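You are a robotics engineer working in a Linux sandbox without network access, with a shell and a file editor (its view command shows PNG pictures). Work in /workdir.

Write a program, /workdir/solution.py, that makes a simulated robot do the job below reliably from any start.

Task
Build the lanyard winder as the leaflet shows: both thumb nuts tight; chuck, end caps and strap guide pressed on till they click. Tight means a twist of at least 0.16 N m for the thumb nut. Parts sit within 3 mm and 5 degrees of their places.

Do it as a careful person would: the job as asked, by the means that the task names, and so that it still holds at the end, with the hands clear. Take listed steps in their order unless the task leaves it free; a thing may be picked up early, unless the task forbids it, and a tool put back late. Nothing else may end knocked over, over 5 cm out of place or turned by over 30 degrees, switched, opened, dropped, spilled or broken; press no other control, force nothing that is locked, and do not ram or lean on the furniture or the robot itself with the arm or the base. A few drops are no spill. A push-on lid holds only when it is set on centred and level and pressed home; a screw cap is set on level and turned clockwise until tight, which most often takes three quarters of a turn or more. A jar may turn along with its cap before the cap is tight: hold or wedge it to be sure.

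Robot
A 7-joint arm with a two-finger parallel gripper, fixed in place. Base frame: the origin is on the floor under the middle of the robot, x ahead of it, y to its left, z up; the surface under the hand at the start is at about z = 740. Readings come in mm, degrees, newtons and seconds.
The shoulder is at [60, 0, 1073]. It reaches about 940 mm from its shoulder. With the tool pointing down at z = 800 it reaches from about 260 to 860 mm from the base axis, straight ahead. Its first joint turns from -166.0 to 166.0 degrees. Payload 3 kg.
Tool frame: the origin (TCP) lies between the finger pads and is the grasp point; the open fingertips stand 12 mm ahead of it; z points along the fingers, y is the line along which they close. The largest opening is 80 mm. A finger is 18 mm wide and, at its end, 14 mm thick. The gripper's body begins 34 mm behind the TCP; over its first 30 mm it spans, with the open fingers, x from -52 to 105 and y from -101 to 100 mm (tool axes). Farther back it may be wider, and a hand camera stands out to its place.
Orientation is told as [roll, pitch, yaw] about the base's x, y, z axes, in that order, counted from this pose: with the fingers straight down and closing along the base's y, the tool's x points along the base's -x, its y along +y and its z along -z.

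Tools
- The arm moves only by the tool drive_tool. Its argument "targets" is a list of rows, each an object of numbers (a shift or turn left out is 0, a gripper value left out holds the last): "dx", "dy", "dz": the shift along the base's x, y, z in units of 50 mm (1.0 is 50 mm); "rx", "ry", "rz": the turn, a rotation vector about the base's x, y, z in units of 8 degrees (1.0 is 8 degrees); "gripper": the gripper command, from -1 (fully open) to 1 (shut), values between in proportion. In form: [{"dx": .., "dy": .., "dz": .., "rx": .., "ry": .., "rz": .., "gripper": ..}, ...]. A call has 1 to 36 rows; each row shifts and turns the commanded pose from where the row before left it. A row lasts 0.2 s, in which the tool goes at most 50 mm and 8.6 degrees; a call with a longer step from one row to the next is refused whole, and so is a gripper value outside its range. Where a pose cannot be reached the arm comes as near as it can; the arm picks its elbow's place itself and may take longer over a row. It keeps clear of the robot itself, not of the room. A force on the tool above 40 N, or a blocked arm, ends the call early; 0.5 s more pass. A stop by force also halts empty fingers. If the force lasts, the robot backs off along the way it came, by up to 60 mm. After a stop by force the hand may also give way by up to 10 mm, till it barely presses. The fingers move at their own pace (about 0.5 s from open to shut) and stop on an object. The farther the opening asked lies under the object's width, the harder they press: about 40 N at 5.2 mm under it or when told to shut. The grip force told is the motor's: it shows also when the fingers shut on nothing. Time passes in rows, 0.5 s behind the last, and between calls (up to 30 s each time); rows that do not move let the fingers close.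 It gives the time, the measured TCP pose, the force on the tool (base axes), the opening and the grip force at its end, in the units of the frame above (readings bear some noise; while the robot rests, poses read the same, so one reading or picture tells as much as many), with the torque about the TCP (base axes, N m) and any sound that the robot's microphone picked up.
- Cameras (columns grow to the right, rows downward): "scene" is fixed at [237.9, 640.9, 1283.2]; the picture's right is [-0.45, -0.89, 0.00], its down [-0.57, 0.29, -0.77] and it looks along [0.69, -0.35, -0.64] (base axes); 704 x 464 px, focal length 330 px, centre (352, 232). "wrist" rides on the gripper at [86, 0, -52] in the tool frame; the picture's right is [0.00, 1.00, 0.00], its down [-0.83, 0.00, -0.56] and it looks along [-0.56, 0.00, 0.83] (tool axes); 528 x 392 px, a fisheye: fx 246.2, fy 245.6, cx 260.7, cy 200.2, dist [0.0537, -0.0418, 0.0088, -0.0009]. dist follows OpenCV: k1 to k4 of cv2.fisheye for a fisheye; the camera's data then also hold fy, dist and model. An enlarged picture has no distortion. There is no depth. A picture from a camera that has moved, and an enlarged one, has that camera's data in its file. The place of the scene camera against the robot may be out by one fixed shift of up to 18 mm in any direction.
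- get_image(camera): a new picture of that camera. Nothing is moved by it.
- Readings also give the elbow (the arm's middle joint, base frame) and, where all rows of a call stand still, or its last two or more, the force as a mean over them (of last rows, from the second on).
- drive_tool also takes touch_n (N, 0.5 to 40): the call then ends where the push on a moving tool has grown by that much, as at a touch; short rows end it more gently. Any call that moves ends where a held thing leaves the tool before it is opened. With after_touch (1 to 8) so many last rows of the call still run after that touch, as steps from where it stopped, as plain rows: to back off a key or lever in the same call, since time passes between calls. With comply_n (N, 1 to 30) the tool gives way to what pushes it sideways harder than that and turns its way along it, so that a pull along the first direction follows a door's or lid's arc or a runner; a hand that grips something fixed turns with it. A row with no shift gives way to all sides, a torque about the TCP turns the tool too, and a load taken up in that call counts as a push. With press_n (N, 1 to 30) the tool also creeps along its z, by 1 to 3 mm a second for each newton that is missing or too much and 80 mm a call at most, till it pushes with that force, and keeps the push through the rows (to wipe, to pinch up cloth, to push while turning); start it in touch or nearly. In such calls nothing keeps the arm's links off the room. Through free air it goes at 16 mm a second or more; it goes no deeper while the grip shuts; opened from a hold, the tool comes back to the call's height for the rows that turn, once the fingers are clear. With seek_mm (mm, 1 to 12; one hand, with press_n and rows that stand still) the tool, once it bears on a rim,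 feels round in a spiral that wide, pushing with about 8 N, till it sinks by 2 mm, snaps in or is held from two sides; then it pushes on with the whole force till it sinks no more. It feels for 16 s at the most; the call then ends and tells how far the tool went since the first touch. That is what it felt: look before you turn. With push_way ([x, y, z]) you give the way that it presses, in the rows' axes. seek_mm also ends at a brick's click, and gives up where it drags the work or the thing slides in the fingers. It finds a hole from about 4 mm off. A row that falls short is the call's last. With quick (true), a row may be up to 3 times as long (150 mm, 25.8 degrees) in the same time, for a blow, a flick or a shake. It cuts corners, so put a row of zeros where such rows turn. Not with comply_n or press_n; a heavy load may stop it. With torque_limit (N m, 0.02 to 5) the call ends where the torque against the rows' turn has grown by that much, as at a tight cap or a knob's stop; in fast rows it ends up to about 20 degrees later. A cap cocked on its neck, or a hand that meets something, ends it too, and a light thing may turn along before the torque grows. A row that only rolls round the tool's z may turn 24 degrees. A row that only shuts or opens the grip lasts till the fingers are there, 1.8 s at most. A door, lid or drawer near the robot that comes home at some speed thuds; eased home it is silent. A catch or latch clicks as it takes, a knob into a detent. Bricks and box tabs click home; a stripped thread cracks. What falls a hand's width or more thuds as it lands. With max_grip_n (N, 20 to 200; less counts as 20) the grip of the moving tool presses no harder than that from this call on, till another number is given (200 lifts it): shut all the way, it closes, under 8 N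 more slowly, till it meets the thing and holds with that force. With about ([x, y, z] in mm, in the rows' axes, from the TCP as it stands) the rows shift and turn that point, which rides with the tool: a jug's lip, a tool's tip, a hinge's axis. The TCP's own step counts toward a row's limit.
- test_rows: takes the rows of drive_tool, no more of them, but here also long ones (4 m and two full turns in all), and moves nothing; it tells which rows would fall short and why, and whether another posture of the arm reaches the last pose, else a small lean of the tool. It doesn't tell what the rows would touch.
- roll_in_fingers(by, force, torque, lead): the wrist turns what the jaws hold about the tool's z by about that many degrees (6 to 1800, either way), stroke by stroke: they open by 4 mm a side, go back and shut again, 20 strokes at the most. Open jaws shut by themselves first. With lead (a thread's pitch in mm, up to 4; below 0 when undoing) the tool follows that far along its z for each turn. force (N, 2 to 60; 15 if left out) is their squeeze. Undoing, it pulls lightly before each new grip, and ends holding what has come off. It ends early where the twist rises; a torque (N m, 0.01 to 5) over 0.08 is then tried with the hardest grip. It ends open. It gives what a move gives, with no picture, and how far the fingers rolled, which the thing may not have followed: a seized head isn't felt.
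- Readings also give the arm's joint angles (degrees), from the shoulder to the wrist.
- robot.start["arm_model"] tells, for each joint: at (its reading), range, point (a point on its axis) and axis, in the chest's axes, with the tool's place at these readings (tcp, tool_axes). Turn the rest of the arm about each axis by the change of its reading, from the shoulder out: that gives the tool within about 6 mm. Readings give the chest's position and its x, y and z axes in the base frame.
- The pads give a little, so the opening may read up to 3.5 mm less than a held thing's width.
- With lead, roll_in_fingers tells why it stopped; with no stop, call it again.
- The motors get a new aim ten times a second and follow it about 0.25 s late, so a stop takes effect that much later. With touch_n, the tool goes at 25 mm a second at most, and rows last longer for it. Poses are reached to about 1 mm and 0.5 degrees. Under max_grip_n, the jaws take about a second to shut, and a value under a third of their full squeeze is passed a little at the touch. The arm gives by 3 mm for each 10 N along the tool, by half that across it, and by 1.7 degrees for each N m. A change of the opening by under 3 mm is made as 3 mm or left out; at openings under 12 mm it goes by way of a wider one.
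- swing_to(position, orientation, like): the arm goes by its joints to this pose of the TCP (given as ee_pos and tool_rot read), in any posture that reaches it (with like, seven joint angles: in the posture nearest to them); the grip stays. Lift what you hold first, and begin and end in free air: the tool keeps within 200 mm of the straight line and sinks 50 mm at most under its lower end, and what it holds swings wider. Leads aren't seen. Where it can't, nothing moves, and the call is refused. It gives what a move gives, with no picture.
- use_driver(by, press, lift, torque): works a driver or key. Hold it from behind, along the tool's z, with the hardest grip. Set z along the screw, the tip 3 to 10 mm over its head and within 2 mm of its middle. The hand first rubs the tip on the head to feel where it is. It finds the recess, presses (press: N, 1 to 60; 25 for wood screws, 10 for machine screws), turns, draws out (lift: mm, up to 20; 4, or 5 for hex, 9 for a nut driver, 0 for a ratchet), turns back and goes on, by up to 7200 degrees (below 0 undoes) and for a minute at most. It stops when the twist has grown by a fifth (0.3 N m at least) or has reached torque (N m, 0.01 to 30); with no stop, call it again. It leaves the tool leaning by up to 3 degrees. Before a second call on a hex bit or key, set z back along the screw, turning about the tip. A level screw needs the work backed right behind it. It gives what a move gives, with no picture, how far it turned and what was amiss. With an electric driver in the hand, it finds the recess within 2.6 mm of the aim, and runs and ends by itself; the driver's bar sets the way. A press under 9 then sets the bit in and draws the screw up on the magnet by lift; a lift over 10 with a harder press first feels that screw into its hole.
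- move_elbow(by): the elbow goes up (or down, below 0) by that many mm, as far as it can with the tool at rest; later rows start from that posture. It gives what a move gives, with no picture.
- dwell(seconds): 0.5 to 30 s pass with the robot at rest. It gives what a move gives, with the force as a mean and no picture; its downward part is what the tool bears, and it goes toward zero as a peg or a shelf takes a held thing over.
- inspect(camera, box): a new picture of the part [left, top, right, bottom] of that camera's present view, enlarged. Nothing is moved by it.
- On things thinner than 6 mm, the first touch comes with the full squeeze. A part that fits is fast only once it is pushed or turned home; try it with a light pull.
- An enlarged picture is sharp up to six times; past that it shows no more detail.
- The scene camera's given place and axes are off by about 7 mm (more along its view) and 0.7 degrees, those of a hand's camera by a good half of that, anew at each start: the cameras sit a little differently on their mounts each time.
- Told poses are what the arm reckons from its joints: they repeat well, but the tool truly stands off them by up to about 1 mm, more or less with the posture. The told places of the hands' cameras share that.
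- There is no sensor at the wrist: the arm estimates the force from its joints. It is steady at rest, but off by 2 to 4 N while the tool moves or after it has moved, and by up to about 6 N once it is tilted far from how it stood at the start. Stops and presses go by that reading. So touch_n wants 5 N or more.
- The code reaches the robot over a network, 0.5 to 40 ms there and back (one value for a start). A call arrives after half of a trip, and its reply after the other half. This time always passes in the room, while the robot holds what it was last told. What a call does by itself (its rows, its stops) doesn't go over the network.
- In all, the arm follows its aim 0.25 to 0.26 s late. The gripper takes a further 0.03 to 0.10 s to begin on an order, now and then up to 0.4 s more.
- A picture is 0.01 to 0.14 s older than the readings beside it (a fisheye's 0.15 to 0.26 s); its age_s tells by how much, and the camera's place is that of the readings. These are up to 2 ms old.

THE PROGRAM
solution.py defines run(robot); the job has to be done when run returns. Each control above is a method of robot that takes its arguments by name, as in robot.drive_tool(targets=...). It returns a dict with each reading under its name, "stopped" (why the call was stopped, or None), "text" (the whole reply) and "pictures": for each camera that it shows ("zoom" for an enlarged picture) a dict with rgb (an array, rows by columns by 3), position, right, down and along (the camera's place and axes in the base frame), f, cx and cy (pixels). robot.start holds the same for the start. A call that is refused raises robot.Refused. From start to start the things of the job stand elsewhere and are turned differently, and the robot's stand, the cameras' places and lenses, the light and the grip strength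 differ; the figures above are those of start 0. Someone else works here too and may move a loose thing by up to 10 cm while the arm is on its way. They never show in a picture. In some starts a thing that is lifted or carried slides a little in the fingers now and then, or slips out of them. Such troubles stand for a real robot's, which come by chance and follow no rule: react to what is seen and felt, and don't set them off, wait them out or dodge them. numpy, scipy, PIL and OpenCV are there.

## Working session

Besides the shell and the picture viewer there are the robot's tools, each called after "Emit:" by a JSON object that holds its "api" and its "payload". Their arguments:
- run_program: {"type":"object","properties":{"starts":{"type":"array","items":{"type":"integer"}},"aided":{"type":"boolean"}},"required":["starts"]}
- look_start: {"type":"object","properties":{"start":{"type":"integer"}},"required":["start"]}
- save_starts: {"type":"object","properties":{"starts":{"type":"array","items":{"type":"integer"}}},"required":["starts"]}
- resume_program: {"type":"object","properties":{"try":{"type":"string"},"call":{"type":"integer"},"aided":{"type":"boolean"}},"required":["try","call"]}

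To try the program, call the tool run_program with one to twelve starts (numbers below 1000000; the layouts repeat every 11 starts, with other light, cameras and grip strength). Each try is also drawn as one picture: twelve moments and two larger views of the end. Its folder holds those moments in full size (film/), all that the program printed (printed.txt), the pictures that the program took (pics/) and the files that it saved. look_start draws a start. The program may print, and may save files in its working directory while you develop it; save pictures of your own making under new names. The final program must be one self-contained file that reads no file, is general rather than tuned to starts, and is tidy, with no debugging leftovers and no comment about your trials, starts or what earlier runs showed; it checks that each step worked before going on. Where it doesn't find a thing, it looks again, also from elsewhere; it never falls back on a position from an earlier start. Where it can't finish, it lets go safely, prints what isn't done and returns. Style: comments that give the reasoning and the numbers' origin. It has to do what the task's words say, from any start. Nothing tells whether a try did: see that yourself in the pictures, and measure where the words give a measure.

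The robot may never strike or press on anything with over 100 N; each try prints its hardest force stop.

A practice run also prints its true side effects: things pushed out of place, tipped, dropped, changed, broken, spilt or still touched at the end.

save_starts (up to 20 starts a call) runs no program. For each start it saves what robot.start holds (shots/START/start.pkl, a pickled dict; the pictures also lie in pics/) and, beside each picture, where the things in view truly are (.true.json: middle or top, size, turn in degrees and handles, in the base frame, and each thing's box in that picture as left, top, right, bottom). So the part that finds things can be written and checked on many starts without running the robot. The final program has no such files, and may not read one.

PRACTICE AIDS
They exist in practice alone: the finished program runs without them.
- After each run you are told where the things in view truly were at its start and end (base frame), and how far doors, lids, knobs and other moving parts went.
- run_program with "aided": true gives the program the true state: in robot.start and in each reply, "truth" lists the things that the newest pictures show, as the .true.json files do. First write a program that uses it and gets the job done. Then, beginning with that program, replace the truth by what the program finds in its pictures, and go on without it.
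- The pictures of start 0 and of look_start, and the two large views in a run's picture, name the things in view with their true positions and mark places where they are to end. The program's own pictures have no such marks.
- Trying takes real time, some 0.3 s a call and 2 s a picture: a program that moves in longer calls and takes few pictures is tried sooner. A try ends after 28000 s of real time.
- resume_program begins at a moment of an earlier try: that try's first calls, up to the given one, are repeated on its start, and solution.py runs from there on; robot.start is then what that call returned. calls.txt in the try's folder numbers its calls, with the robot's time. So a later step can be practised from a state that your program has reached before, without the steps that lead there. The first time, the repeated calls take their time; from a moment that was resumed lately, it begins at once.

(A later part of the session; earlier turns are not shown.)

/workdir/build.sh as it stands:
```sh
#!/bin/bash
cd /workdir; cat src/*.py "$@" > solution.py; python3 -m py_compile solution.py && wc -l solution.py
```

```bash
cd /workdir && cat src/80_job.py
```

```text
# ---------------------------------------------------------------- the job

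TRIES = 8  # A slip or a part that has been moved costs a step two or three tries.


class Job:
    """Looks, fetches and fits, and checks each step before the next."""

    def __init__(self, robot):
        self.arm = Arm(robot)
        self.scene = Scene(self.arm.shoulder)
        self.held = None  # The part in the fingers, with its pose in the tool's frame.
        self.width = 0.0  # That part's width between the pads.
        self.tried = None  # The last step whose part has been brought over its post.
        self.passed_over = []  # The middles of parts that the hand could not get at in the present try.
        self.in_vain = []  # Where a part has been sought, or reached for, since one last came to hand.
        # A picture that shows too little can also fail a fit by its numbers; a fresh look mends that too.
        self.troubles = (Setback, robot.Refused, ValueError, IndexError, cv2.error)

    # ------------------------------------------------ getting about

    def boxes(self):
        boxes = hand_boxes(self.arm.opening)
        return np.concatenate([boxes, boxes_round(self.held.kind, self.held.pose)]) if self.held else boxes

    def check_hold(self):
        """The pads give by up to 3.5 mm; jaws that have shut further have lost the part."""
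        if self.held and self.arm.opening < self.width - 4.5:
            part, self.held = self.held, None
            place = self.scene.surface_under(apply(self.arm.pose @ part.pose, part.kind.middle))
            self.scene.loose.append(Part(part.kind, part.kind.resting(place, 0)))
            # Jaws that haven't met have caught the part by a thin end, or a post: neither may be carried off.
            if self.arm.opening > 3:
                self.lower_and_open()
            raise Slipped(f'the {part.kind.name} left the fingers')

    def lower_and_open(self):
        """Lowers what is between the jaws by feel, just where it is, lets go and comes back up."""
        arm, height = self.arm, self.arm.height
        arm.feel(raised(arm.aim, self.scene.table - height))
        self.held = None
        arm.grip(self.width + 8)
        self.lift(max(height - arm.height, 2))

    def travel(self, goal):
        """Goes to a pose in free air by a way that has been checked for room."""
        legs = route(self.scene, self.arm.pose, goal, self.boxes())
        if legs is None:
            raise Setback('there is no clear way')
        for end, step in legs:
            arrived = self.descend(end, step) if end[2, 3] < self.arm.height - 3 else self.arm.move(end, step)
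            self.check_hold()
            if not arrived or np.linalg.norm(difference(self.arm.pose, end)[0]) > 12:
                raise Setback(f'the arm was held up ({self.arm.reply["stopped"]})')

    def descend(self, end, step):
        """A leg downward; tells whether it got to its end.

        The tallest part is 50 mm high and may have been moved under the hand unseen, so from 55 mm over
        the table on the hand goes at 20 mm a second and stops at a touch.
        """
        arm = self.arm
        drop = arm.height - end[2, 3]
        if drop > 20:
            arm.raise_elbow()
        low = self.scene.table + 55 - apply(end, box_corners(self.boxes()))[..., 2].min()
        if low <= 0:
            return arm.move(end, step)
        return (low >= drop or arm.move(between(end, arm.aim, low / drop), step)) and arm.move(end, 4, touch_n=10)

    def lift(self, height):
        """Straight up, and gently at first, since the hand may be close to things."""
        start = self.arm.aim
        self.arm.drive([raised(start, rise) for rise in (2, 5, *np.arange(10, height, 10), height) if rise <= height])
        self.check_hold()

    # ------------------------------------------------ looking

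    def survey(self):
        """Finds the plate, the leaflet, the table's ends and the parts, and calibrates the camera."""
        arm, scene = self.arm, self.scene
        self.find_plate()
        # The leaflet's top is 270 mm up and behind the plate; this pose is 350 mm up and in front of both.
        back = scene.plate @ turn(z=180 * (scene.plate[:2, 1] @ (scene.plate[:2, 3] - arm.shoulder[:2]) < 0))
        arm.move(tool_pose(apply(back, (0, -150, 350)), heading(back[:, 1])), 40)
        arm.rest()
        wide, whole = arm.look(), arm.enlarge(apply(back, (0, 0, 30)), 240)
        scene.plate = fit_plate(whole, PLATE, scene.plate)[0]
        scene.leaflet = search_pose(wide, [LEAFLET_RULES], back @ shift(y=190),
                                    [(200, 7), (110, 5), None, None, None, (20, 2)], axes=back, blur=1.5)[0]
        # The table is some 1200 mm long.
        scene.ends = [self.find_end(wide, back @ turn(z=side) @ shift(x=600), 250, 15) for side in (0, 180)]
        # Views from both sides and from above tell the camera's true mount from the plate's place.
        views = [whole]
        for x, yaw, lean in ((-40, 40, 0), (100, 40, 0), (60, 0, 28), (100, -40, 0), (-40, -40, 0)):
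            point = apply(scene.plate, (x, 0, 50))
            pose = aimed_at(point, 290, heading(back[:, 1]) + yaw, lean)
            if scene.clearance([pose], self.boxes())[0] > 20:
                self.travel(pose)
                arm.rest()
                views.append(arm.enlarge(point, 90))
        arm.mount, scene.plate, agreement = calibrate(views, scene.plate)
        if agreement < 0.55:
            raise Setback('the pictures of the plate do not agree')
        scene.leaflet = search_pose(whole, [LEAFLET_RULES], scene.leaflet,
                                    [(12, 1), (12, 1), None, None, None, (2.5, 0.25)], axes=back, blur=1)[0]
        for side in (0, 1):
            frame = back @ shift(y=-20) @ turn(z=180 * side)
            self.travel(aimed_at(apply(frame, (270, 0, 0)), 480, heading(back[:, 1]), 14))
            arm.rest()
            scene.ends[side] = self.find_end(arm.look(), scene.ends[side], 40, 3)
            for x in (130, 430):
                self.take_in(arm.enlarge(apply(frame, (x, 0, 0)), 250))

    def find_plate(self):
        """Looks for the plate from high up, straight ahead and then to either side."""
        arm, finds = self.arm, []
        arm.grip(80)
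        arm.move(moved_to(arm.pose, (*arm.pose[:2, 3], TABLE + 380)), 30)
        for yaw in (0, -45, 45):
            arm.move(turn(z=yaw) @ tool_pose((380, 0, TABLE + 380), 0), 40)
            arm.rest()
            finds.append(find_plate(arm.look(), TABLE))
            if finds[-1][1] > 0.65:
                break
        self.scene.plate, share = max(finds, key=lambda find: find[1])
        if share < 0.25:
            raise Setback('the plate is not in sight')

    def check_plate(self):
        """Makes sure that the winder stands where it stood; if it doesn't, finds it anew."""
        arm, scene = self.arm, self.scene
        middle = apply(scene.plate, (0, 0, 30))
        if not self.go_to_see(middle, 400):
            return
        view = arm.enlarge(middle, 260)
        if winder_in(view, scene, (0, 0), [])[1] < 0.3:
            plate, agreement = fit_plate(view, scene.winder, find_plate(arm.look(), scene.table)[0])
            if agreement > 0.4:
                for part in scene.mounted:
                    part.put(plate @ inverse(scene.plate) @ part.pose)
                scene.plate = plate

    @staticmethod
    def find_end(view, guess, slack, swing):
        return search_pose(view, [TABLE_END], guess, [(slack, 2.5), None, None, None, None, (swing, 0.5)],
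                           axes=guess, blur=0.8)[0]

    def take_in(self, view):
        """Brings the list of loose parts up to date with a picture; gives those that it shows."""
        sighting = Sighting(view, self.scene, self.held)
        found = sighting.parts()
        unseen = [part for part in self.scene.loose if part.kind in self.scene.unmounted() and not sighting.shows(part)]
        for part in found[:]:
            # A part cut by the picture's rim or half hidden is known better from before.
            for twin in [old for old in unseen if np.linalg.norm(old.middle - part.middle) < 8 + old.kind.radius]:
                if twin.score > part.score and not sighting.shows(part):
                    found.remove(part)
                    break
                unseen.remove(twin)
        self.scene.loose = unseen + found
        return found

    def go_to_see(self, point, distance, variant=0):
        """Brings the camera to rest where it sees a point; tells whether there is such a place."""
        for pose in viewpoints(self.scene, point, distance, self.boxes(), variant):
            if route(self.scene, self.arm.pose, pose, self.boxes()) is not None:
                self.travel(pose)
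                self.arm.rest()
                return True
        return False

    def look_at(self, point, radius=130, variant=0):
        """Goes to look at what lies round a point; gives the parts seen."""
        return self.take_in(self.arm.enlarge(point, radius)) if self.go_to_see(point, 2.2 * radius, variant) else []

    def track_down(self, kind, spot):
        """Looks round a spot till all parts of a kind are accounted for; a lost one may lean on something."""
        scene, views = self.scene, []

        def doubtful(part):
            """Whether a find near the spot is a poor match, or has led nowhere before."""
            tried = any(math.dist(point, part.middle) < 15 for point in self.in_vain)
            return part.kind is kind and math.dist(part.middle, spot) < 200 and (part.score < 1.0 or tried)

        for variant in range(3):
            if self.go_to_see(spot, 380, variant):
                views.append(self.arm.enlarge(spot, 180))
                self.take_in(views[-1])
                sure = [part for part in scene.loose if part.kind is kind and not doubtful(part)]
                if len(sure) >= scene.unmounted().count(kind):
                    return
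        others = [part for part in scene.loose if doubtful(part) and not part.askew]
        scene.loose = [part for part in scene.loose if not doubtful(part)]
        found = find_askew(views, scene, kind, spot) if len(views) > 1 else None
        scene.loose += [found] if found else others

    def known(self, kind):
        """The loose parts of a kind, but for those passed over; the sure and near ones come first."""
        parts = [part for part in self.scene.loose
                 if part.kind is kind and all(math.dist(part.middle, point) > 8 for point in self.passed_over)]
        return sorted(parts, key=lambda part: (part.score < 0.95, math.dist(part.middle, self.arm.pose[:3, 3])))

    def revisit(self, kind):
        """Goes to look at the known parts of a kind, since they may have been moved; gives one that is there."""
        for variant in range(4):
            known = self.known(kind)
            if not known:
                break
            aim = known[0]
            if aim.askew:
                return aim
            seen = self.look_at(aim.middle, variant=variant)
            if aim in self.scene.loose:
                self.scene.loose.remove(aim)
            # A part far from the picture's middle is seen less well, so it gets a look of its own.
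            near = [part for part in self.known(kind) if part in seen and math.dist(part.middle, aim.middle) < 70]
            if near:
                return min(near, key=lambda part: math.dist(part.middle, aim.middle))
            self.in_vain.append(aim.middle)
        return None

    def find(self, kind):
        """A loose part of this kind, just seen: where one was last seen, near there, or anywhere; or None."""
        plate = self.scene.plate
        sweep = [apply(plate, (way * x, y, 0)) for y, way in ((-170, 1), (110, -1)) for x in range(-450, 451, 225)]
        searches = [partial(self.track_down, kind, part.middle) for part in self.known(kind)[:1]]
        searches += [partial(self.look_at, point, 200) for point in sweep]
        searches += [partial(self.track_down, kind, apply(plate, (x, 0, 0))) for x in (-110, 110)]
        searches += [partial(self.look_at, point, 200, variant=1) for point in sweep]
        part = self.revisit(kind)
        while part is None and searches:
            search = searches.pop(0)
            search()
            part = self.revisit(kind)
        return part

    # ------------------------------------------------ fetching

    def look_closely(self, part, grasp):
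        """The grasp's pose as a last look from just above has it; None if the part lies otherwise than it seemed."""
        arm, scene, kind = self.arm, self.scene, part.kind
        arm.rest()
        view = arm.enlarge(part.middle, np.hypot(kind.radius, kind.height / 2) + 16)
        pose, edges, _ = max(attitudes(view, scene, kind, part.middle, 6), key=lambda fit: fit[1] - fit[2])
        # From this close a part's edges agree by 0.55 or more, and chance edges by 0.35 at most.
        if edges < 0.42:
            raise Setback(f'the {kind.name} is no longer where it was seen')
        # The grasp follows the part; it turns with it only where flat faces or the crank's handle matter.
        swing = 0.0
        if not part.upright and tilt_of(part.pose) < 160:
            swing = wrap(heading(pose[:, 2]) - heading(part.pose[:, 2]), 360 / (1 + kind.either_way))
        elif kind in (CRANK, CHUCK, GUIDE):
            swing = wrap(heading(pose[:, 0]) - heading(part.pose[:, 0]), kind.period)
        if abs(swing) > 8 or abs(tilt_of(pose) - tilt_of(part.pose)) > 20:
            part.put(pose)
            return None
        change = shift(*apply(pose, kind.middle)) @ turn(z=swing) @ shift(*-part.middle)
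        part.put(pose if kind.teeth and part.upright else change @ part.pose)
        return change @ grasp.tool

    def pick(self, part, grasp):
        """Takes a part, unless it turns out to lie otherwise than it seemed; tells whether it is held."""
        arm, scene, kind = self.arm, self.scene, part.kind
        scene.shunned.append(grasp.tool)
        arm.grip(grasp.opening)
        self.travel(hover_over(part, grasp))
        tool = grasp.tool if part.askew else self.look_closely(part, grasp)
        if tool is None:
            scene.shunned.pop()
            return False
        if not (arm.move(raised(tool, hover_over(part, grasp)[2, 3] - tool[2, 3] - 4), 4, touch_n=10)
                and arm.move(raised(tool, 5), 4, touch_n=10)):
            raise Setback(f'the hand met something on its way to the {kind.name}')
        if not arm.feel(tool):
            arm.move(raised(arm.pose, 1), 1)
        arm.close()
        # A part that is only to be set down again may also be held by a rim that is a little wider, and one
        # that lay askew by whatever came between the pads; nothing in the kit is thinner than 9 mm.
        width = max(arm.opening, 9) if part.askew else grasp.width
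        if not -4.5 < arm.opening - width < (2 if grasp.drop is None else 7) or arm.reply['gripper_force'] < 15:
< truncated lines 284-301 >
...ross, 1), None, (along, 1), None, (swing, 3), None],
                                (), pivot, view.tool, blur=3)[0]
            if kind.teeth:
                guess = spin_gear(view, kind, guess, [], anew=False)
            spread = (0.4 + across / 8, 0.4, 0.25 + along / 8, 0.3, 0.7 + swing / 8, 0.3 + 6 * bool(kind.teeth))
            found, agreement = fit_pose([view], kind.shapes, guess, spread, (), pivot, view.tool)
            fits.append((agreement - handicap, agreement, found))
        _, agreement, pose = max(fits, key=lambda fit: fit[0])
        self.held.put(inverse(view.tool) @ pose)
        return agreement

    def put_down(self, drop, rest, opening):
        """Sets the held part on the table, by feel, and lets go."""
        arm, scene, kind = self.arm, self.scene, self.held.kind
        self.travel(raised(drop, 30) @ inverse(self.held.pose))
        arm.rest()
        self.see_held(arm.enlarge(apply(arm.pose, self.held.middle), kind.radius + kind.height / 2 + 10))
        tool = clear_of(drop @ inverse(self.held.pose), scene.table - 1, self.width)
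        if arm.move(raised(tool, 6), 5, touch_n=10):
            arm.feel(raised(tool, -1.5), 5)
        self.check_hold()
        self.held = None
        arm.grip(opening)
        scene.loose.append(Part(kind, rest, 1.0))
        self.lift(max(scene.loose[-1].top + 28 - arm.height, 20))

    def drag(self, part, touch, way):
        """Draws a part along the table, with the shut fingertips on its top."""
        arm = self.arm
        self.scene.shunned.append(touch.tool)
        arm.grip(0, 20)
        self.travel(hover_over(part, touch))
        if not arm.feel(raised(touch.tool, -10), 5):
            # The arm gives by 2 to 5 mm for each 10 N, so this presses with 6 to 13 N.
            arm.move(raised(arm.aim, -3), 1.5)
            arm.move(shift(*way) @ arm.aim, 2.5, touch_n=20)
            part.put(shift(*way) @ part.pose)
        self.lift(30)

    def fetch(self, step):
        """Ends holding an upright part of the step's kind so that it can go on to its post."""
        self.passed_over, part = [], None
        for _ in range(10):
            part = part or self.find(step.kind)
            if part is None:
                self.scene.shunned.clear()
                raise Setback(f'no {step.kind.name} can be found or reached')
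            self.in_vain.append(part.middle)
            grasp = plan(self.scene, part, step)
            if grasp is None:
                dragging = plan_to_drag(self.scene, part)
                if dragging:
                    self.drag(part, *dragging)
                else:
                    self.passed_over.append(part.middle)
            elif not self.pick(part, grasp):
                continue
            elif grasp.drop is None:
                return
            else:
                self.put_down(grasp.drop, grasp.rest, grasp.opening)
            part = None
        raise Setback(f'the {step.kind.name} would not come to hand')

    def set_aside(self):
        """Puts the held part down on a free place, in the resting attitude nearest to its own."""
        part = Part(self.held.kind, self.arm.pose @ self.held.pose)
        grasp = Grasp(self.arm.pose, self.width, min(self.width + 14, 80))
        grasp.drop = grasp.rest = settled(part)
        if plan_to_set_down(self.scene, part, [grasp], lambda pose: True) is None:
            raise Setback(f'there is no place to put the {part.kind.name} down')
        self.put_down(grasp.drop, grasp.rest, grasp.opening)

    # ------------------------------------------------ fitting

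    def line_up(self, step):
        """Brings the held part to just over its post, from one picture of both; gives its seat."""
        arm, kind = self.arm, step.kind
        for _ in range(3):
            before = self.held.pose
            seat = best_seat(self.scene, step, before, self.width + 8)[0]
            if seat is None:
                raise Setback(f'the {kind.name} is held so that it cannot go on')
            self.travel(raised(seat, step.rise + 14) @ inverse(before))
            arm.rest()
            view = arm.enlarge(apply(seat, (0, 0, step.rise + 8)), kind.radius + 45)
            self.check_hold()
            if self.see_held(view) < 0.28:
                raise Setback(f'the {kind.name} is not seen in the fingers')
            if np.linalg.norm(np.r_[difference(before, self.held.pose)]) < 4:
                break
        else:
            raise Setback(f'the {kind.name} keeps sliding in the fingers')
        plate, agreement = winder_in(view, self.scene, step.post, [(kind.solids, view.tool @ self.held.pose)])
        if agreement < 0.3:
            raise Setback('the winder is not where it was')
        seat = plate @ inverse(self.scene.plate) @ seat
        for height in (8, 3):
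            if not arm.move(raised(seat, step.rise + height) @ inverse(self.held.pose), 2, touch_n=8):
                raise Setback(f'the {kind.name} met something over its post')
        return seat

    def slide_on(self, step, seat):
        """Lowers the held part on to its post till it is home, or at its thread or its catch."""
        arm, kind = self.arm, step.kind
        home = (seat @ inverse(self.held.pose))[2, 3]
        # The thread takes the nut 8 mm over its seat, and a catch holds a part 1 to 2 mm over it.
        near = 9.5 if kind is NUT else 3.5 if kind in PUSH_FITS else 1.5
        for force, twist in ((8, 1), (8, -2), (14, 3), (20, -4)):
            arm.feel(raised(arm.aim, home - 2 - arm.height), 7)
            self.check_hold()
            short = arm.height - home
            if short < near:
                return
            if kind in (WHITE, BLUE) and short < 11:
                # Tooth stands on tooth: try a fifth of the pitch further, to either side in turn.
                axis = arm.aim @ self.held.pose
                arm.move(raised(axis, 2) @ turn(z=twist * kind.period / 5) @ inverse(self.held.pose), 3)
            else:
                arm.seek(force)
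                self.check_hold()
                if arm.height - home < near:
                    return
        if arm.height - home > step.rise - 3.5:
            raise Setback(f'the {kind.name} does not find its post')

    def push(self, forces):
        """Pushes straight down, harder each time, till a snap is heard; ends with the load taken off."""
        arm = self.arm
        for force in (*forces, 12):
            # The push that overcomes the catch may stop a millimetre short, so a light one follows it.
            snapped = arm.snapped
            force = 12 if snapped else force
            # The arm gives by 5 mm for each 10 N at this reach. A stop takes the load off by itself.
            goal = raised(arm.aim, -4 - force / 2)
            if arm.feel(goal, force):
                arm.aim = goal
                arm.move(arm.pose, 5)
            if snapped:
                break

    def withdraw(self, step):
        """Lifts the hand till the fingertips, or what they hold, clear the post and the part on it."""
        top = max(step.entry, step.foot + step.kind.height) + self.scene.table
        lowest = Part(step.kind, self.arm.pose @ self.held.pose).bottom if self.held else self.arm.height - 13
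        self.lift(max(top + 15 - lowest, 5))

    def put_on(self, step):
        """Puts the held part on its post, pushes it home if it has a catch, and lets go."""
        arm, kind = self.arm, step.kind
        self.tried = step
        seat = self.line_up(step)
        arm.snapped = False
        try:
            self.slide_on(step, seat)
            if kind in PUSH_FITS:
                self.push((14, 22, 29))
            self.held = None
        finally:
            if self.held is None:
                arm.grip(self.width + 8 + 5 * (kind is ROLLER))
            self.withdraw(step)

    def see_mounted(self, step):
        """The part's pose on its post and its height over its seat; None if three looks don't show it there."""
        arm, kind = self.arm, step.kind
        point = apply(self.scene.plate, (*step.post, step.foot + kind.height / 2))
        for variant in range(3):
            if variant == 0 and np.linalg.norm(arm.pose[:3, 3] - point) < 70:
                arm.grip(max(arm.opening, 50))
                arm.rest()
            elif not self.go_to_see(point, 200, variant):
                continue
            pose, above, agreement = seen_on_post(arm.enlarge(point, kind.radius + 40), self.scene, step)
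            # A part that is there agrees by 0.55 or more, a bare post by 0.2 at most.
            if agreement > 0.36:
                return pose, above
        return None

    def come_down_to(self, step, tool):
        """Brings the empty hand to a pose on the step's post from straight above; tells whether the way was free."""
        top = self.scene.table + max(step.entry, step.foot + step.kind.height) + 10 * (step.kind is NUT)
        self.travel(raised(tool, max(top + 22 - tool[2, 3], 5)))
        return self.arm.move(tool, 3, touch_n=8)

    def press_down(self, step, pose):
        """Presses on a part's top with the fingertips, harder than the pads can hold it; tells whether it got to."""
        arm, kind = self.arm, step.kind
        opening = 0 if kind in PUSH_FITS else 10 if kind is ROLLER else 14
        tool = best_turn(self.scene, step, tool_pose(apply(pose, (0, 0, kind.height + 12.2)), heading(pose[:, 0])),
                         hand_boxes(opening))
        if tool is None:
            raise Setback(f'there is no room to press on the {kind.name}')
        arm.grip(opening)
        if not self.come_down_to(step, raised(tool, 5)):
            return False
        # No catch takes more than about 25 N, so a part that has borne 36 N without a sound was home already.
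        arm.snapped = False
        arm.feel(raised(tool, -3))
        self.push((20, 30, 36) if kind in PUSH_FITS else (25,))
        return True

    def tighten(self, step, pose, above):
        """Screws down a nut that stands `above` mm over its seat; tells whether the twist rose to TWIST."""
        arm = self.arm
        # Held 17 mm over its foot, the fingers' wider part passes over the crank's handle. Their tips
        # don't, so the strokes keep to a third of a turn that has room for the open jaws.
        home = tool_pose(apply(pose, (0, 0, 17 - above)), heading(self.scene.plate[:, 0]))
        start = best_turn(self.scene, step, home, hand_boxes(46, 29.5), STROKE)
        if start is None:
            raise Setback('there is no room to turn the thumb nut')
        arm.grip(42)
        if not self.come_down_to(step, raised(start, above)):
            return False
        stops = 0
        for _ in range(round((above + 5) / LEAD * 360 / STROKE)):
            reply = arm.note(arm.robot.roll_in_fingers(by=STROKE, force=20, torque=TWIST, lead=LEAD))
            # One stop may be a false alarm; a tight nut stops the next stroke too.
            stops = stops + 1 if 'rose to the torque' in reply['text'] else 0
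            if stops == 2:
                return True
            above = max(above - LEAD * reply['fingers rolled'] / 360, -0.5)
            # The stroke has centred the hand on the nut.
            start = moved_to(start, (*arm.pose[:2, 3], start[2, 3]))
            arm.roll_back(wrap(heading(start[:, 0]) - heading(arm.aim[:, 0]) - 90) + 90)
            arm.move(raised(start, above), 5)
        return False

    def fit(self, step):
        """Gets a part on to its post, makes it fast, and checks in a picture that it sits at its place."""
        kind = step.kind
        # After a setback over the post, the part may have come down on it all the same.
        if self.tried is not step or self.see_mounted(step) is None:
            self.fetch(step)
            self.put_on(step)
        fast = self.arm.snapped if kind in PUSH_FITS else kind is not NUT
        for remedies_left in (3, 2, 1, 0):
            seen = self.see_mounted(step)
            if seen is None:
                raise Setback(f'the {kind.name} is not on its post')
            pose, above = seen
            # The picture gives the height to 0.8 mm, and 3 mm are allowed.
            if fast and above < 2.2:
                self.scene.loose = [part for part in self.scene.loose if math.dist(part.middle[:2], pose[:2, 3]) > 12]
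                self.scene.mounted.append(Part(kind, raised(pose, -above)))
                self.scene.winder += [solid.placed(*step.post, step.foot) for solid in kind.solids]
                self.arm.snapped = False
                return
            if remedies_left:
                fast = self.tighten(step, pose, above) if kind is NUT else self.press_down(step, pose)
                self.withdraw(step)
        raise Unfinished(f'the {kind.name} is on its post, but would not go home')

    # ------------------------------------------------ the whole job

    def recover(self):
        """Frees the hand after a setback and looks at what lies under it."""
        arm = self.arm
        arm.rest()
        try:
            self.check_hold()
        except Slipped:
            pass
        spot = self.scene.surface_under(arm.pose[:3, 3])
        if self.held:
            self.set_aside()
        if self.scene.off_plate(spot) < 0:
            self.check_plate()
        self.track_down(self.scene.unmounted()[0], spot)

    def persist(self, name, task):
        """Tries a task again and again, with a fresh look in between."""
        for attempt in range(TRIES):
            try:
                if attempt and self.scene.ends:
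                    self.recover()
                return task()
            except self.troubles as trouble:
                print(f'{name}: {trouble}')
        raise Unfinished(f'{name} failed {TRIES} times')

    def let_go(self):
        """Puts the held part down on a free place or, failing that, where it is."""
        try:
            self.set_aside()
        except self.troubles:
            if self.held:
                self.lower_and_open()

    def leave(self):
        """Frees the hand and takes it up and away, in front of the winder."""
        plate = self.scene.plate
        try:
            if self.held:
                self.let_go()
            if self.scene.ends:
                self.travel(tool_pose(apply(plate, (0, -140, 260)), heading(plate[:, 1])))
        except self.troubles as trouble:
            print(f'on leaving: {trouble}')


def run(robot):
    job = Job(robot)
    try:
        job.persist('the first look round', job.survey)
        for step in STEPS:
            job.persist(step.name, partial(job.fit, step))
    except Unfinished as trouble:
        print(f'Stopped: {trouble}. Not done:', '; '.join(step.name for step in STEPS[len(job.scene.mounted):]))
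    else:
        print('The winder is built: every part was seen on its seat, the nuts are tight and the push fits are home.')
    job.leave()
```

```bash
cd /workdir && ./build.sh dev/h.py && cat dev/h.py && cat src/60_arm.py
```

```text
2233 solution.py


# ================================================================ DEV HARNESS
import pickle, base64, time, os, re, traceback
np.set_printoptions(precision=2, suppress=True, linewidth=170)
LOG = open('log.txt', 'w')
def log(*a):
    print(*a, file=LOG, flush=True)
SKIP = ('clock', 'ee_pos', 'tool_rot', 'wrist_force', 'ft_torque', 'gripper_width', 'gripper_force', 'joint angles', 'elbow', 'chest', 'truth')
class Spy:
    def __init__(self, robot, n=0):
        self.robot, self.start, self.Refused, self.n = robot, robot.start, robot.Refused, n
        self.truth = None
    def __getattr__(self, name):
        f = getattr(self.robot, name)
        def call(**k):
            t = time.time()
            try: r = f(**k)
            except Exception as e:
                log('  REFUSED', name, e); raise
            self.n += 1
            if r.get('truth'): self.truth = r['truth']
            opts = {a: (len(b) if a == 'targets' else np.round(b, 2).tolist() if not isinstance(b, str) else b) for a, b in k.items()}
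            extra = ' | '.join(l for l in r.get('text', '').split('\n') if l.strip() and not l.strip().startswith(SKIP + ('joints allow', 'mean force')) and '.png' not in l)
            if name in ('inspect', 'get_image'):
                log('  #%d %s' % (self.n, name))
                for p in r['pictures'].values(): self.picture = p
            else:
                log(re.sub(r"[,'\[\]]|targets: ", '', '  #%d %s %s t%.0f P%s R%s F%s T%s w%s/%.0f' % (self.n, name.replace('drive_tool', 'd'), str(opts).replace("'targets': ", ''), r['clock'], r['ee_pos'], r['tool_rot'], r['wrist_force'], r['ft_torque'], r['gripper_width'], r['gripper_force'])), 'STOP' if r['stopped'] else '', extra[:400], '@j', np.round(r['joint angles']).astype(int).tolist())
            return r
        return call
def overlay(view, items, name):
    im = view.rgb[..., ::-1].copy()
    im = np.clip(im * (150 / max(np.percentile(im, 70), 40)), 0, 255).astype(np.uint8)
    for k, (solids, pose) in enumerate(items):
        o = Outline(view, solids, pose, [it for it in items if it[1] is not pose], spacing=4)
        for u, v in view.project(apply(pose, o.points)):
            if 0 <= int(v) < im.shape[0] and 0 <= int(u) < im.shape[1]: im[int(v), int(u)] = [(255, 0, 255), (0, 255, 255), (255, 255, 0)][min(k, 2)]
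    cv2.imwrite('o%03d_%s.png' % (SPY.n, name), im[::-1, ::-1])
def plain(job):
    sc = job.scene
    P = lambda p: (KINDS.index(p.kind), p.pose, p.score)
    return dict(n=SPY.n, shoulder=sc.shoulder, plate=sc.plate, leaflet=sc.leaflet, tint=sc.tint, ends=sc.ends, mounted=[P(p) for p in sc.mounted],
                loose=[P(p) for p in sc.loose], held=job.held and P(job.held), width=job.width, mount=job.arm.mount, lens=LENS,
                extra={})
def keep(job, name):
    st = plain(job)
    try: pickle.dump(st, open('s_%s.pkl' % name, 'wb'))
    except Exception: st['extra'] = {}; pickle.dump(st, open('s_%s.pkl' % name, 'wb'))
    log('== state', name, 'call', SPY.n)
def keep_view(job, name):
    st = plain(job); st['picture'] = SPY.picture; st['opening'] = job.arm.opening; st['extra'] = {}
    pickle.dump(st, open('v%03d_%s.pkl' % (SPY.n, name), 'wb'))
def spied(cls, name, before=None, after=None):
    f = getattr(cls, name)
    def g(self, *a, **k):
        if before: before(self, *a, **k)
        r = f(self, *a, **k)
        if after: after(self, r, *a, **k)
        return r
    setattr(cls, name, g)
def rel(pose): return 'uvz %s tilt %.1f yaw %.1f' % ((inverse(JOB.scene.plate) @ pose)[:3, 3], tilt_of(pose), heading((inverse(JOB.scene.plate) @ pose)[:, 0]))
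VIEW = [None]
def _enl(self, r, *a, **k):
    VIEW[0] = r
    if KEEP_VIEWS: keep_view(JOB, 'z')
KEEP_VIEWS = True
spied(Arm, 'enlarge', after=_enl)
spied(Job, 'take_in', after=lambda self, r, *a: log('take_in', [(p.kind.name, p.middle.round().tolist(), round(tilt_of(p.pose)), round(p.score, 2)) for p in r]))
spied(Job, 'pick', before=lambda self, part, g: log('pick', part.kind.name, part.middle, 'lean %.0f' % (180 - tilt_of(g.tool)), 'cost %.0f' % g.cost, 'drop' if g.drop is not None else ''),
      after=lambda self, r, part, g: (overlay(VIEW[0], [(part.kind.solids + [part.kind.teeth] * bool(part.kind.teeth), part.pose)], 'pick'), log('picked', r, part.middle)))
_see = Job.see_held
def see_held(self, view, *a):
    before = self.held.pose
    r = _see(self, view, *a)
    log('see_held', r, 'shift', difference(before, self.held.pose)[0], 'turn', difference(before, self.held.pose)[1])
    return r
Job.see_held = see_held
def begin(robot, state=None):
    global SPY, JOB, LENS
    if state is None:
        SPY = Spy(robot); LENS = dict(robot.start['pictures']['wrist']); LENS['rgb'] = np.zeros_like(LENS['rgb'][..., :1])
        JOB = Job(SPY)
        return JOB
    st = pickle.load(open(state, 'rb'))
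    SPY = Spy(robot, st['n']); LENS = st['lens']
    SPY.start = dict(robot.start); SPY.start['pictures'] = {'wrist': LENS}
    SPY.start['chest position'] = st['shoulder']; SPY.start['arm_model'] = {'point': [[0, 0, 0]]}
    JOB = job = Job(SPY); sc = job.scene
    P = lambda p: Part(KINDS[p[0]], p[1], p[2])
    sc.plate, sc.leaflet, sc.tint, sc.ends = st['plate'], st['leaflet'], st['tint'], st['ends']
    sc.mounted, sc.loose = [P(p) for p in st['mounted']], [P(p) for p in st['loose']]
    sc.winder += [s.placed(*t.post, t.foot) for t in STEPS[:len(sc.mounted)] for s in t.kind.solids]
    job.held, job.width, job.arm.mount = st['held'] and P(st['held']), st['width'], st['mount']
    job.__dict__.update(st['extra'])
    return job

_note = Arm.note
def note(self, reply, aim=None):
    r = _note(self, reply, aim)
    if aim is not None and not reply['stopped']:
        d = np.r_[difference(aim, self.pose)]
        if self.aim is self.pose: log('    aim reset', d)
        RESID.append(d)
    return r
RESID = []
Arm.note = note
def _lu(self, seat, step):
    tool = seat @ inverse(self.held.pose)
    log('lined up', step.name, rel(seat), 'home z %.1f' % tool[2, 3])
    plate = seat @ inverse(shift(*step.post, step.foot) @ turn(z=heading((inverse(self.scene.plate) @ seat)[:, 0])))
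    overlay(VIEW[0], [(step.kind.shapes, VIEW[0].tool @ self.held.pose), (PLATE, plate)], 'line')
    keep(self, 'lined%d' % STEPS.index(step))
spied(Job, 'line_up', after=_lu)
_wi = winder_in
def winder_in(view, scene, post, others):
    r = _wi(view, scene, post, others)
    log('winder_in %.2f' % r[1], apply(inverse(scene.plate) @ r[0], (*post, 40)) - (*post, 40))
    return r
_so = seen_on_post
def seen_on_post(view, scene, step):
    r = _so(view, scene, step)
    log('see_mounted', rel(r[0]), 'above %.2f' % r[1], 'agree %.2f' % r[2]); overlay(VIEW[0], [(step.kind.shapes, r[0])], 'seat')
    return r
_cal = calibrate
def calibrate(views, plate):
    r = _cal(views, plate)
    log('calibrate %d views %.2f' % (len(views), r[2]), np.r_[(inverse(TOLD_MOUNT) @ r[0])[:3, 3], rotation_vector(inverse(TOLD_MOUNT) @ r[0])])
    return r
_fpl = find_plate
def find_plate(view, table):
    r = _fpl(view, table); log('find_plate %.2f' % r[1], r[0][:2, 3]); return r
LASTFIT = [0]
_fp = fit_pose
def fit_pose(*a, **k):
    r = _fp(*a, **k); LASTFIT[0] = r[1]
    return r
spied(Job, 'fit', before=lambda self, step: log('=====', step.name, 'real %.0f cpu %.0f' % (time.time() - T0, time.process_time())))
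spied(Job, 'fetch', after=lambda self, r, step: keep(self, 'held%d' % STEPS.index(step)))
spied(Job, 'fit', after=lambda self, r, step: keep(self, 'done%d' % STEPS.index(step)))
spied(Job, 'survey', after=lambda self, r: (keep(self, 'survey'), log('survey', self.scene.plate[:3, 3], [apply(inverse(self.scene.plate), e[:3, 3]) for e in self.scene.ends], len(self.scene.loose))))
T0 = time.time()
_print = print
def print(*a, **k):
    _print(*a, **k)
    if 'file' not in k:
        _print('PRINT', *a, file=LOG, flush=True)
        if VIEW[0] is not None and ':' in str(a[0]): overlay(VIEW[0], [], 'trouble')
_Job = Job
def full(robot):
    global Job
    job = begin(robot)
    Job = lambda robot: job
    try: _run(SPY)
    except Exception: print(traceback.format_exc())
    print('real %.0f cpu %.0f' % (time.time() - T0, time.process_time()))
_run = run
run = full
def snap(name, point=None, radius=60):
    arm = JOB.arm; arm.rest()
    v = arm.enlarge(arm.pose[:3, 3] if point is None else point, radius)
    overlay(v, [(p.kind.solids, p.pose) for p in JOB.scene.mounted[::-1]], name)
    return v
spied(Job, 'drag', before=lambda self, part, t, way: log('drag', part.kind.name, part.middle, way, 'lean %.0f' % (180 - tilt_of(t.tool))))
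_fa = find_askew
def find_askew(views, scene, kind, spot):
    r = _fa(views, scene, kind, spot); log('find_askew', kind.name, spot, r and (r.middle, round(tilt_of(r.pose)))); return r


# ---------------------------------------------------------------- moving the arm


class Setback(Exception):
    """A try went wrong in a way that a fresh look and another try may mend."""


class Unfinished(Exception):
    """The job cannot be finished."""


class Slipped(Setback):
    """The part has left the fingers."""


def tilt_and_yaw(pose, shoulder):
    """A tool pose as a tilt (a rotation vector) after a yaw, the yaw counted as the last joint has to turn."""
    way = pose[:3, 2]
    tilt = unit(np.cross([0, 0, -1], way)) * math.degrees(math.acos(np.clip(-way[2], -1, 1)))
    expected = heading(pose[:3, 3] - shoulder) - Posture(pose[None], shoulder).last_joint[0]
    return tilt, expected + wrap(heading(-(turn(*-tilt) @ pose)[:3, 0]) - expected)


def glide(start, goal, shoulder, step):
    """Poses from one pose to another, `step` mm apart at most, turning the way that the last joint allows."""
    ends = [np.hstack([pose[:3, 3], *tilt_and_yaw(pose, shoulder)]) for pose in (start, goal)]
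    change = ends[1] - ends[0]
    # One degree moves the ends of the hand by 2 mm; a row may turn by 8.6 degrees.
    spin = np.linalg.norm(change[3:6]) + abs(change[6])
    count = max(1, math.ceil(max(np.linalg.norm(change[:3]) / step, spin / min(step / 2, 8))))
    return [shift(*x[:3]) @ turn(*x[3:6]) @ turn(z=x[6]) @ DOWN for x in np.linspace(*ends, count + 1)[1:]]


def raised(pose, height):
    return shift(z=height) @ pose


class Arm:
    """The robot's controls in terms of poses, with its latest readings."""

    def __init__(self, robot):
        self.robot = robot
        self.shoulder = np.add(robot.start['chest position'], robot.start['arm_model']['point'][0])
        self.mount = TOLD_MOUNT
        self.lens = View(robot.start['pictures']['wrist'], TOLD_MOUNT, 0)
        self.snapped = False
        self.note(robot.start)

    def note(self, reply, aim=None):
        """Takes in the readings. `aim` is the pose that was commanded, unless the call chose its own."""
        self.reply = reply
        self.pose = shift(*reply['ee_pos'])
        self.pose[:3, :3] = Rotation.from_euler('xyz', reply['tool_rot'], degrees=True).as_matrix() @ DOWN[:3, :3]
        self.opening = reply['gripper_width']
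        self.snapped |= any(sound in str(reply.get('heard')) for sound in ('snap', 'click'))
        # Rows count from the commanded pose, which isn't told. The joints stick and slip within 1 mm and half
        # a degree of it, so it is reckoned along and drawn a little toward each reading.
        followed = aim is not None and np.linalg.norm(np.r_[difference(aim, self.pose)] / [2, 2, 2, 1, 1, 1]) <= 1.5
        self.aim = between(aim, self.pose, 0.25) if followed and not reply['stopped'] else self.pose
        return reply

    @property
    def height(self):
        return self.pose[2, 3]

    def drive(self, poses, **options):
        """Goes through some poses, one a row; tells whether it got to the last without a stop.

        A call takes 36 rows, in units of 50 mm and 8 degrees.
        """
        for first in range(0, len(poses), 36):
            batch = poses[first:first + 36]
            steps = [np.r_[difference(*pair)] / [50, 50, 50, 8, 8, 8] for pair in zip([self.aim] + batch, batch)]
            rows = [dict(zip(('dx', 'dy', 'dz', 'rx', 'ry', 'rz'), map(float, step))) for step in steps]
            if self.note(self.robot.drive_tool(targets=rows, **options), batch[-1])['stopped']:
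                return False
        return True

    def move(self, goal, step, **options):
        return self.drive(glide(self.aim, goal, self.shoulder, step), **options)

    def feel(self, goal, touch=6.0):
        """Goes on till it touches, at 6 mm a second: stops come late, and at 25 mm a second they reach 80 N."""
        return self.move(goal, 1.2, touch_n=touch)

    def seek(self, force):
        """Feels round for the post under a part that bears on its rim, then pushes the part on with this force."""
        self.note(self.robot.drive_tool(targets=[{}] * 3, press_n=force, seek_mm=5, push_way=[0, 0, -1]))

    def roll_back(self, angle):
        """Turns the hand anticlockwise about its own axis; such rows may turn by 24 degrees."""
        turns = np.linspace(0, angle, math.ceil(abs(angle) / 23) + 1)[1:]
        self.drive([self.aim @ turn(z=-part) for part in turns])

    def grip(self, opening, force=200):
        """Sets the jaws. A stop by force halts them, so the order is then given again."""
        for _ in range(3):
            row = {'gripper': 1 - float(np.clip(opening, 0, 80)) / 40}
            if not self.note(self.robot.drive_tool(targets=[row], max_grip_n=force), self.aim)['stopped']:
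                break

    def close(self):
        """Shuts the jaws on a part, softly at first: as they square it, they wedge it against the table."""
        self.grip(0, 20)
        soft = self.reply['gripper_force']
        self.grip(0)
        # So small a change of the order may be left out; the part is square by now and can be taken anew.
        if self.reply['gripper_force'] < soft + 4:
            self.grip(self.opening + 5)
            self.grip(0)

    def raise_elbow(self):
        """The elbow drifts sideways as the tool turns, while clearances are reckoned with it up."""
        if np.linalg.norm(Posture(self.pose[None], self.shoulder).elbow[0] - self.reply['elbow']) > 45:
            self.note(self.robot.move_elbow(by=200))

    def rest(self):
        """The fisheye's pictures are up to 0.26 s old, so the arm must have stood still that long."""
        self.note(self.robot.dwell(seconds=0.5), self.aim)

    def look(self):
        return View(self.robot.get_image(camera='wrist')['pictures']['wrist'], self.mount, self.opening)

    def enlarge(self, point, radius):
        """An enlarged picture of what lies within `radius` mm of a point."""
        local = apply(inverse(self.pose @ self.mount), point)
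        size = np.array(self.lens.rgb.shape[1::-1])
        # Past six times there is no more detail, and the rim of the fisheye doesn't enlarge well.
        half = np.clip(self.lens.focal[0] * math.atan(radius / np.linalg.norm(local)), 48, 150)
        middle = np.clip(self.lens.pixels(local), np.array([40, 2]) + half, size - [40, 2] - half)
        box = [int(value) for value in np.r_[middle - half, middle + half]]
        return View(self.robot.inspect(camera='wrist', box=box)['pictures']['zoom'], self.mount, self.opening)
```

Emit:
{"api": "run_program", "payload": {"starts": [121,122,123,124]}}

```text
start 121: the program ran to its end; ended at 1306 s after 733 calls; force stops 0; side effects: none; picture: runs/036_start121/film.png
truly, at the start (base frame, mm): brass bush middle [638.0, 246.0, 745.0], turned -23.0 degrees; brass bush middle [513.0, -21.0, 745.0], turned -148.0 degrees; brass bush middle [752.0, 237.0, 745.0], turned 12.0 degrees; crank wheel middle [520.0, 312.0, 765.0], turned -171.0 degrees; white gear middle [660.0, 355.0, 752.0], turned 151.0 degrees; blue gear middle [629.0, 488.0, 756.0], turned 36.0 degrees; guide roller middle [503.0, -458.0, 754.0], turned -123.0 degrees; guide roller middle [624.0, -283.0, 754.0], turned 19.0 degrees; guide roller middle [502.0, -270.0, 754.0], turned 95.0 degrees; thumb nut middle [386.0, -165.0, 747.0], turned -88.0 degrees; thumb nut middle [452.0, -63.0, 747.0], turned 31.0 degrees; card chuck middle [711.0, -530.0, 752.0], turned -66.0 degrees; end cap middle [435.0, 70.0, 747.0], turned 94.0 degrees; end cap middle [513.0, -127.0, 747.0], turned -100.0 degrees; end cap middle [460.0, -393.0, 747.0], turned -166.0 degrees; strap guide middle [720.0, -437.0, 750.0], turned 114.0 degrees
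truly, at the end (base frame, mm): crank wheel middle [620.0, 120.0, 790.0], turned -90.0 degrees; white gear middle [620.0, 42.0, 777.0], turned -167.0 degrees; blue gear middle [620.0, -4.0, 781.0], turned -91.0 degrees; guide roller middle [590.0, -115.0, 826.0], turned -34.0 degrees; guide roller middle [590.0, -67.0, 826.0], turned 69.0 degrees; guide roller middle [648.0, -91.0, 826.0], turned 115.0 degrees; thumb nut middle [620.0, 41.0, 797.0], turned -18.0 degrees; thumb nut middle [620.0, 120.0, 797.0], turned 92.0 degrees; card chuck middle [620.0, -4.0, 810.0], turned -90.0 degrees; end cap middle [648.0, -91.0, 848.0], turned 92.0 degrees; end cap middle [590.0, -67.0, 848.0], turned -15.0 degrees; end cap middle [590.0, -115.0, 848.0], turned -106.0 degrees; strap guide middle [648.0, -143.0, 821.0], turned -90.0 degrees; winder base middle [620.0, 10.0, 795.0], turned -90.0 degrees; winder leaflet middle [882.0, 6.0, 873.0], turned -89.0 degrees
The winder is built: every part was seen on its seat, the nuts are tight and the push fits are home.
real 1653 cpu 78

start 122: the program ran to its end; ended at 1291 s after 751 calls; force stops 0; side effects: none; picture: runs/036_start122/film.png
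truly, at the start (base frame, mm): brass bush middle [437.0, 208.0, 745.0], turned -130.0 degrees; brass bush middle [569.0, 447.0, 745.0], turned 99.0 degrees; brass bush middle [517.0, 569.0, 745.0], turned -160.0 degrees; crank wheel middle [754.0, 484.0, 765.0], turned -113.0 degrees; white gear middle [606.0, 541.0, 752.0], turned -12.0 degrees; blue gear middle [415.0, 379.0, 756.0], turned 137.0 degrees; guide roller middle [433.0, -176.0, 754.0], turned -21.0 degrees; guide roller middle [717.0, 28.0, 754.0], turned 93.0 degrees; guide roller middle [606.0, -189.0, 754.0], turned -60.0 degrees; thumb nut middle [474.0, 41.0, 747.0], turned -137.0 degrees; thumb nut middle [786.0, -261.0, 747.0], turned -19.0 degrees; card chuck middle [431.0, -54.0, 752.0], turned -126.0 degrees; end cap middle [501.0, 151.0, 747.0], turned -123.0 degrees; end cap middle [534.0, -77.0, 747.0], turned -105.0 degrees; end cap middle [605.0, -142.0, 747.0], turned 153.0 degrees; strap guide middle [755.0, -124.0, 750.0], turned -95.0 degrees
truly, at the end (base frame, mm): crank wheel middle [620.0, 320.0, 790.0], turned -91.0 degrees; white gear middle [620.0, 242.0, 777.0], turned 14.0 degrees; blue gear middle [620.0, 196.0, 781.0], turned -16.0 degrees; guide roller middle [590.0, 85.0, 826.0], turned 39.0 degrees; guide roller middle [590.0, 133.0, 826.0], turned 122.0 degrees; guide roller middle [648.0, 109.0, 826.0], turned 11.0 degrees; thumb nut middle [620.0, 320.0, 797.0], turned -117.0 degrees; thumb nut middle [620.0, 241.0, 797.0], turned 32.0 degrees; card chuck middle [620.0, 196.0, 810.0], turned -90.0 degrees; end cap middle [590.0, 133.0, 848.0], turned -103.0 degrees; end cap middle [648.0, 109.0, 848.0], turned -81.0 degrees; end cap middle [590.0, 85.0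, 848.0], turned -177.0 degrees; strap guide middle [648.0, 57.0, 821.0], turned -90.0 degrees; winder base middle [620.0, 210.0, 795.0], turned -90.0 degrees; winder leaflet middle [864.0, 158.0, 873.0], turned -96.0 degrees
The winder is built: every part was seen on its seat, the nuts are tight and the push fits are home.
real 1563 cpu 71

start 123: the program ran to its end; ended at 1341 s after 768 calls; force stops 0; side effects: none; picture: runs/036_start123/film.png
truly, at the start (base frame, mm): brass bush middle [593.0, -134.0, 745.0], turned -117.0 degrees; brass bush middle [617.0, 21.0, 745.0], turned 75.0 degrees; brass bush middle [917.0, -36.0, 745.0], turned -157.0 degrees; crank wheel middle [857.0, -140.0, 765.0], turned 155.0 degrees; white gear middle [621.0, -78.0, 752.0], turned 37.0 degrees; blue gear middle [716.0, -172.0, 756.0], turned -121.0 degrees; guide roller middle [622.0, -471.0, 754.0], turned -155.0 degrees; guide roller middle [506.0, -632.0, 754.0], turned 160.0 degrees; guide roller middle [390.0, -258.0, 754.0], turned 127.0 degrees; thumb nut middle [124.0, -614.0, 747.0], turned 147.0 degrees; thumb nut middle [478.0, -233.0, 747.0], turned 19.0 degrees; card chuck middle [361.0, -640.0, 752.0], turned -38.0 degrees; end cap middle [312.0, -481.0, 747.0], turned 34.0 degrees; end cap middle [422.0, -585.0, 747.0], turned -142.0 degrees; end cap middle [336.0, -509.0, 747.0], turned -8.0 degrees; strap guide middle [408.0, -691.0, 750.0], turned 32.0 degrees
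truly, at the end (base frame, mm): crank wheel middle [664.0, -282.0, 790.0], turned -135.0 degrees; white gear middle [609.0, -338.0, 777.0], turned 78.0 degrees; blue gear middle [576.0, -370.0, 781.0], turned 98.0 degrees; guide roller middle [511.0, -394.0, 826.0], turned -119.0 degrees; guide roller middle [477.0, -428.0, 826.0], turned -156.0 degrees; guide roller middle [535.0, -452.0, 826.0], turned 122.0 degrees; thumb nut middle [609.0, -338.0, 797.0], turned -93.0 degrees; thumb nut middle [664.0, -283.0, 797.0], turned 34.0 degrees; card chuck middle [576.0, -370.0, 810.0], turned 45.0 degrees; end cap middle [477.0, -428.0, 848.0], turned 71.0 degrees; end cap middle [535.0, -452.0, 848.0], turned -126.0 degrees; end cap middle [511.0, -394.0, 848.0], turned 17.0 degrees; strap guide middle [498.0, -489.0, 821.0], turned -135.0 degrees; winder base middle [587.0, -361.0, 795.0], turned -135.0 degrees; winder leaflet middle [789.0, -535.0, 873.0], turned -133.0 degrees
brass bush on gear post 3: the brass bush is no longer where it was seen
The winder is built: every part was seen on its seat, the nuts are tight and the push fits are home.
real 1649 cpu 78

start 124: the program ran to its end; ended at 1379 s after 798 calls; force stops 0; side effects: none; picture: runs/036_start124/film.png
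truly, at the start (base frame, mm): brass bush middle [698.0, -100.0, 745.0], turned 102.0 degrees; brass bush middle [548.0, -237.0, 745.0], turned 4.0 degrees; brass bush middle [398.0, -309.0, 745.0], turned 121.0 degrees; crank wheel middle [902.0, -291.0, 765.0], turned 21.0 degrees; white gear middle [807.0, -47.0, 752.0], turned 124.0 degrees; blue gear middle [619.0, -161.0, 756.0], turned -150.0 degrees; guide roller middle [580.0, -554.0, 754.0], turned 5.0 degrees; guide roller middle [441.0, -635.0, 754.0], turned 92.0 degrees; guide roller middle [312.0, -376.0, 754.0], turned -95.0 degrees; thumb nut middle [211.0, -453.0, 747.0], turned -14.0 degrees; thumb nut middle [344.0, -536.0, 747.0], turned 30.0 degrees; card chuck middle [288.0, -814.0, 752.0], turned 18.0 degrees; end cap middle [360.0, -600.0, 747.0], turned -114.0 degrees; end cap middle [275.0, -501.0, 747.0], turned 25.0 degrees; end cap middle [451.0, -702.0, 747.0], turned 26.0 degrees; strap guide middle [161.0, -728.0, 750.0], turned -157.0 degrees
truly, at the end (base frame, mm): crank wheel middle [629.0, -318.0, 790.0], turned -134.0 degrees; white gear middle [574.0, -374.0, 777.0], turned 168.0 degrees; blue gear middle [541.0, -406.0, 781.0], turned 97.0 degrees; guide roller middle [476.0, -429.0, 826.0], turned 60.0 degrees; guide roller middle [442.0, -463.0, 826.0], turned 138.0 degrees; guide roller middle [500.0, -487.0, 826.0], turned -90.0 degrees; thumb nut middle [574.0, -374.0, 797.0], turned 46.0 degrees; thumb nut middle [629.0, -318.0, 797.0], turned 60.0 degrees; card chuck middle [541.0, -406.0, 810.0], turned 45.0 degrees; end cap middle [476.0, -429.0, 848.0], turned -79.0 degrees; end cap middle [500.0, -487.0, 848.0], turned 51.0 degrees; end cap middle [442.0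, -463.0, 848.0], turned 141.0 degrees; strap guide middle [463.0, -524.0, 821.0], turned -135.0 degrees; winder base middle [552.0, -396.0, 795.0], turned -135.0 degrees; winder leaflet middle [729.0, -597.0, 873.0], turned -134.0 degrees
The winder is built: every part was seen on its seat, the nuts are tight and the push fits are home.
real 1619 cpu 76
```

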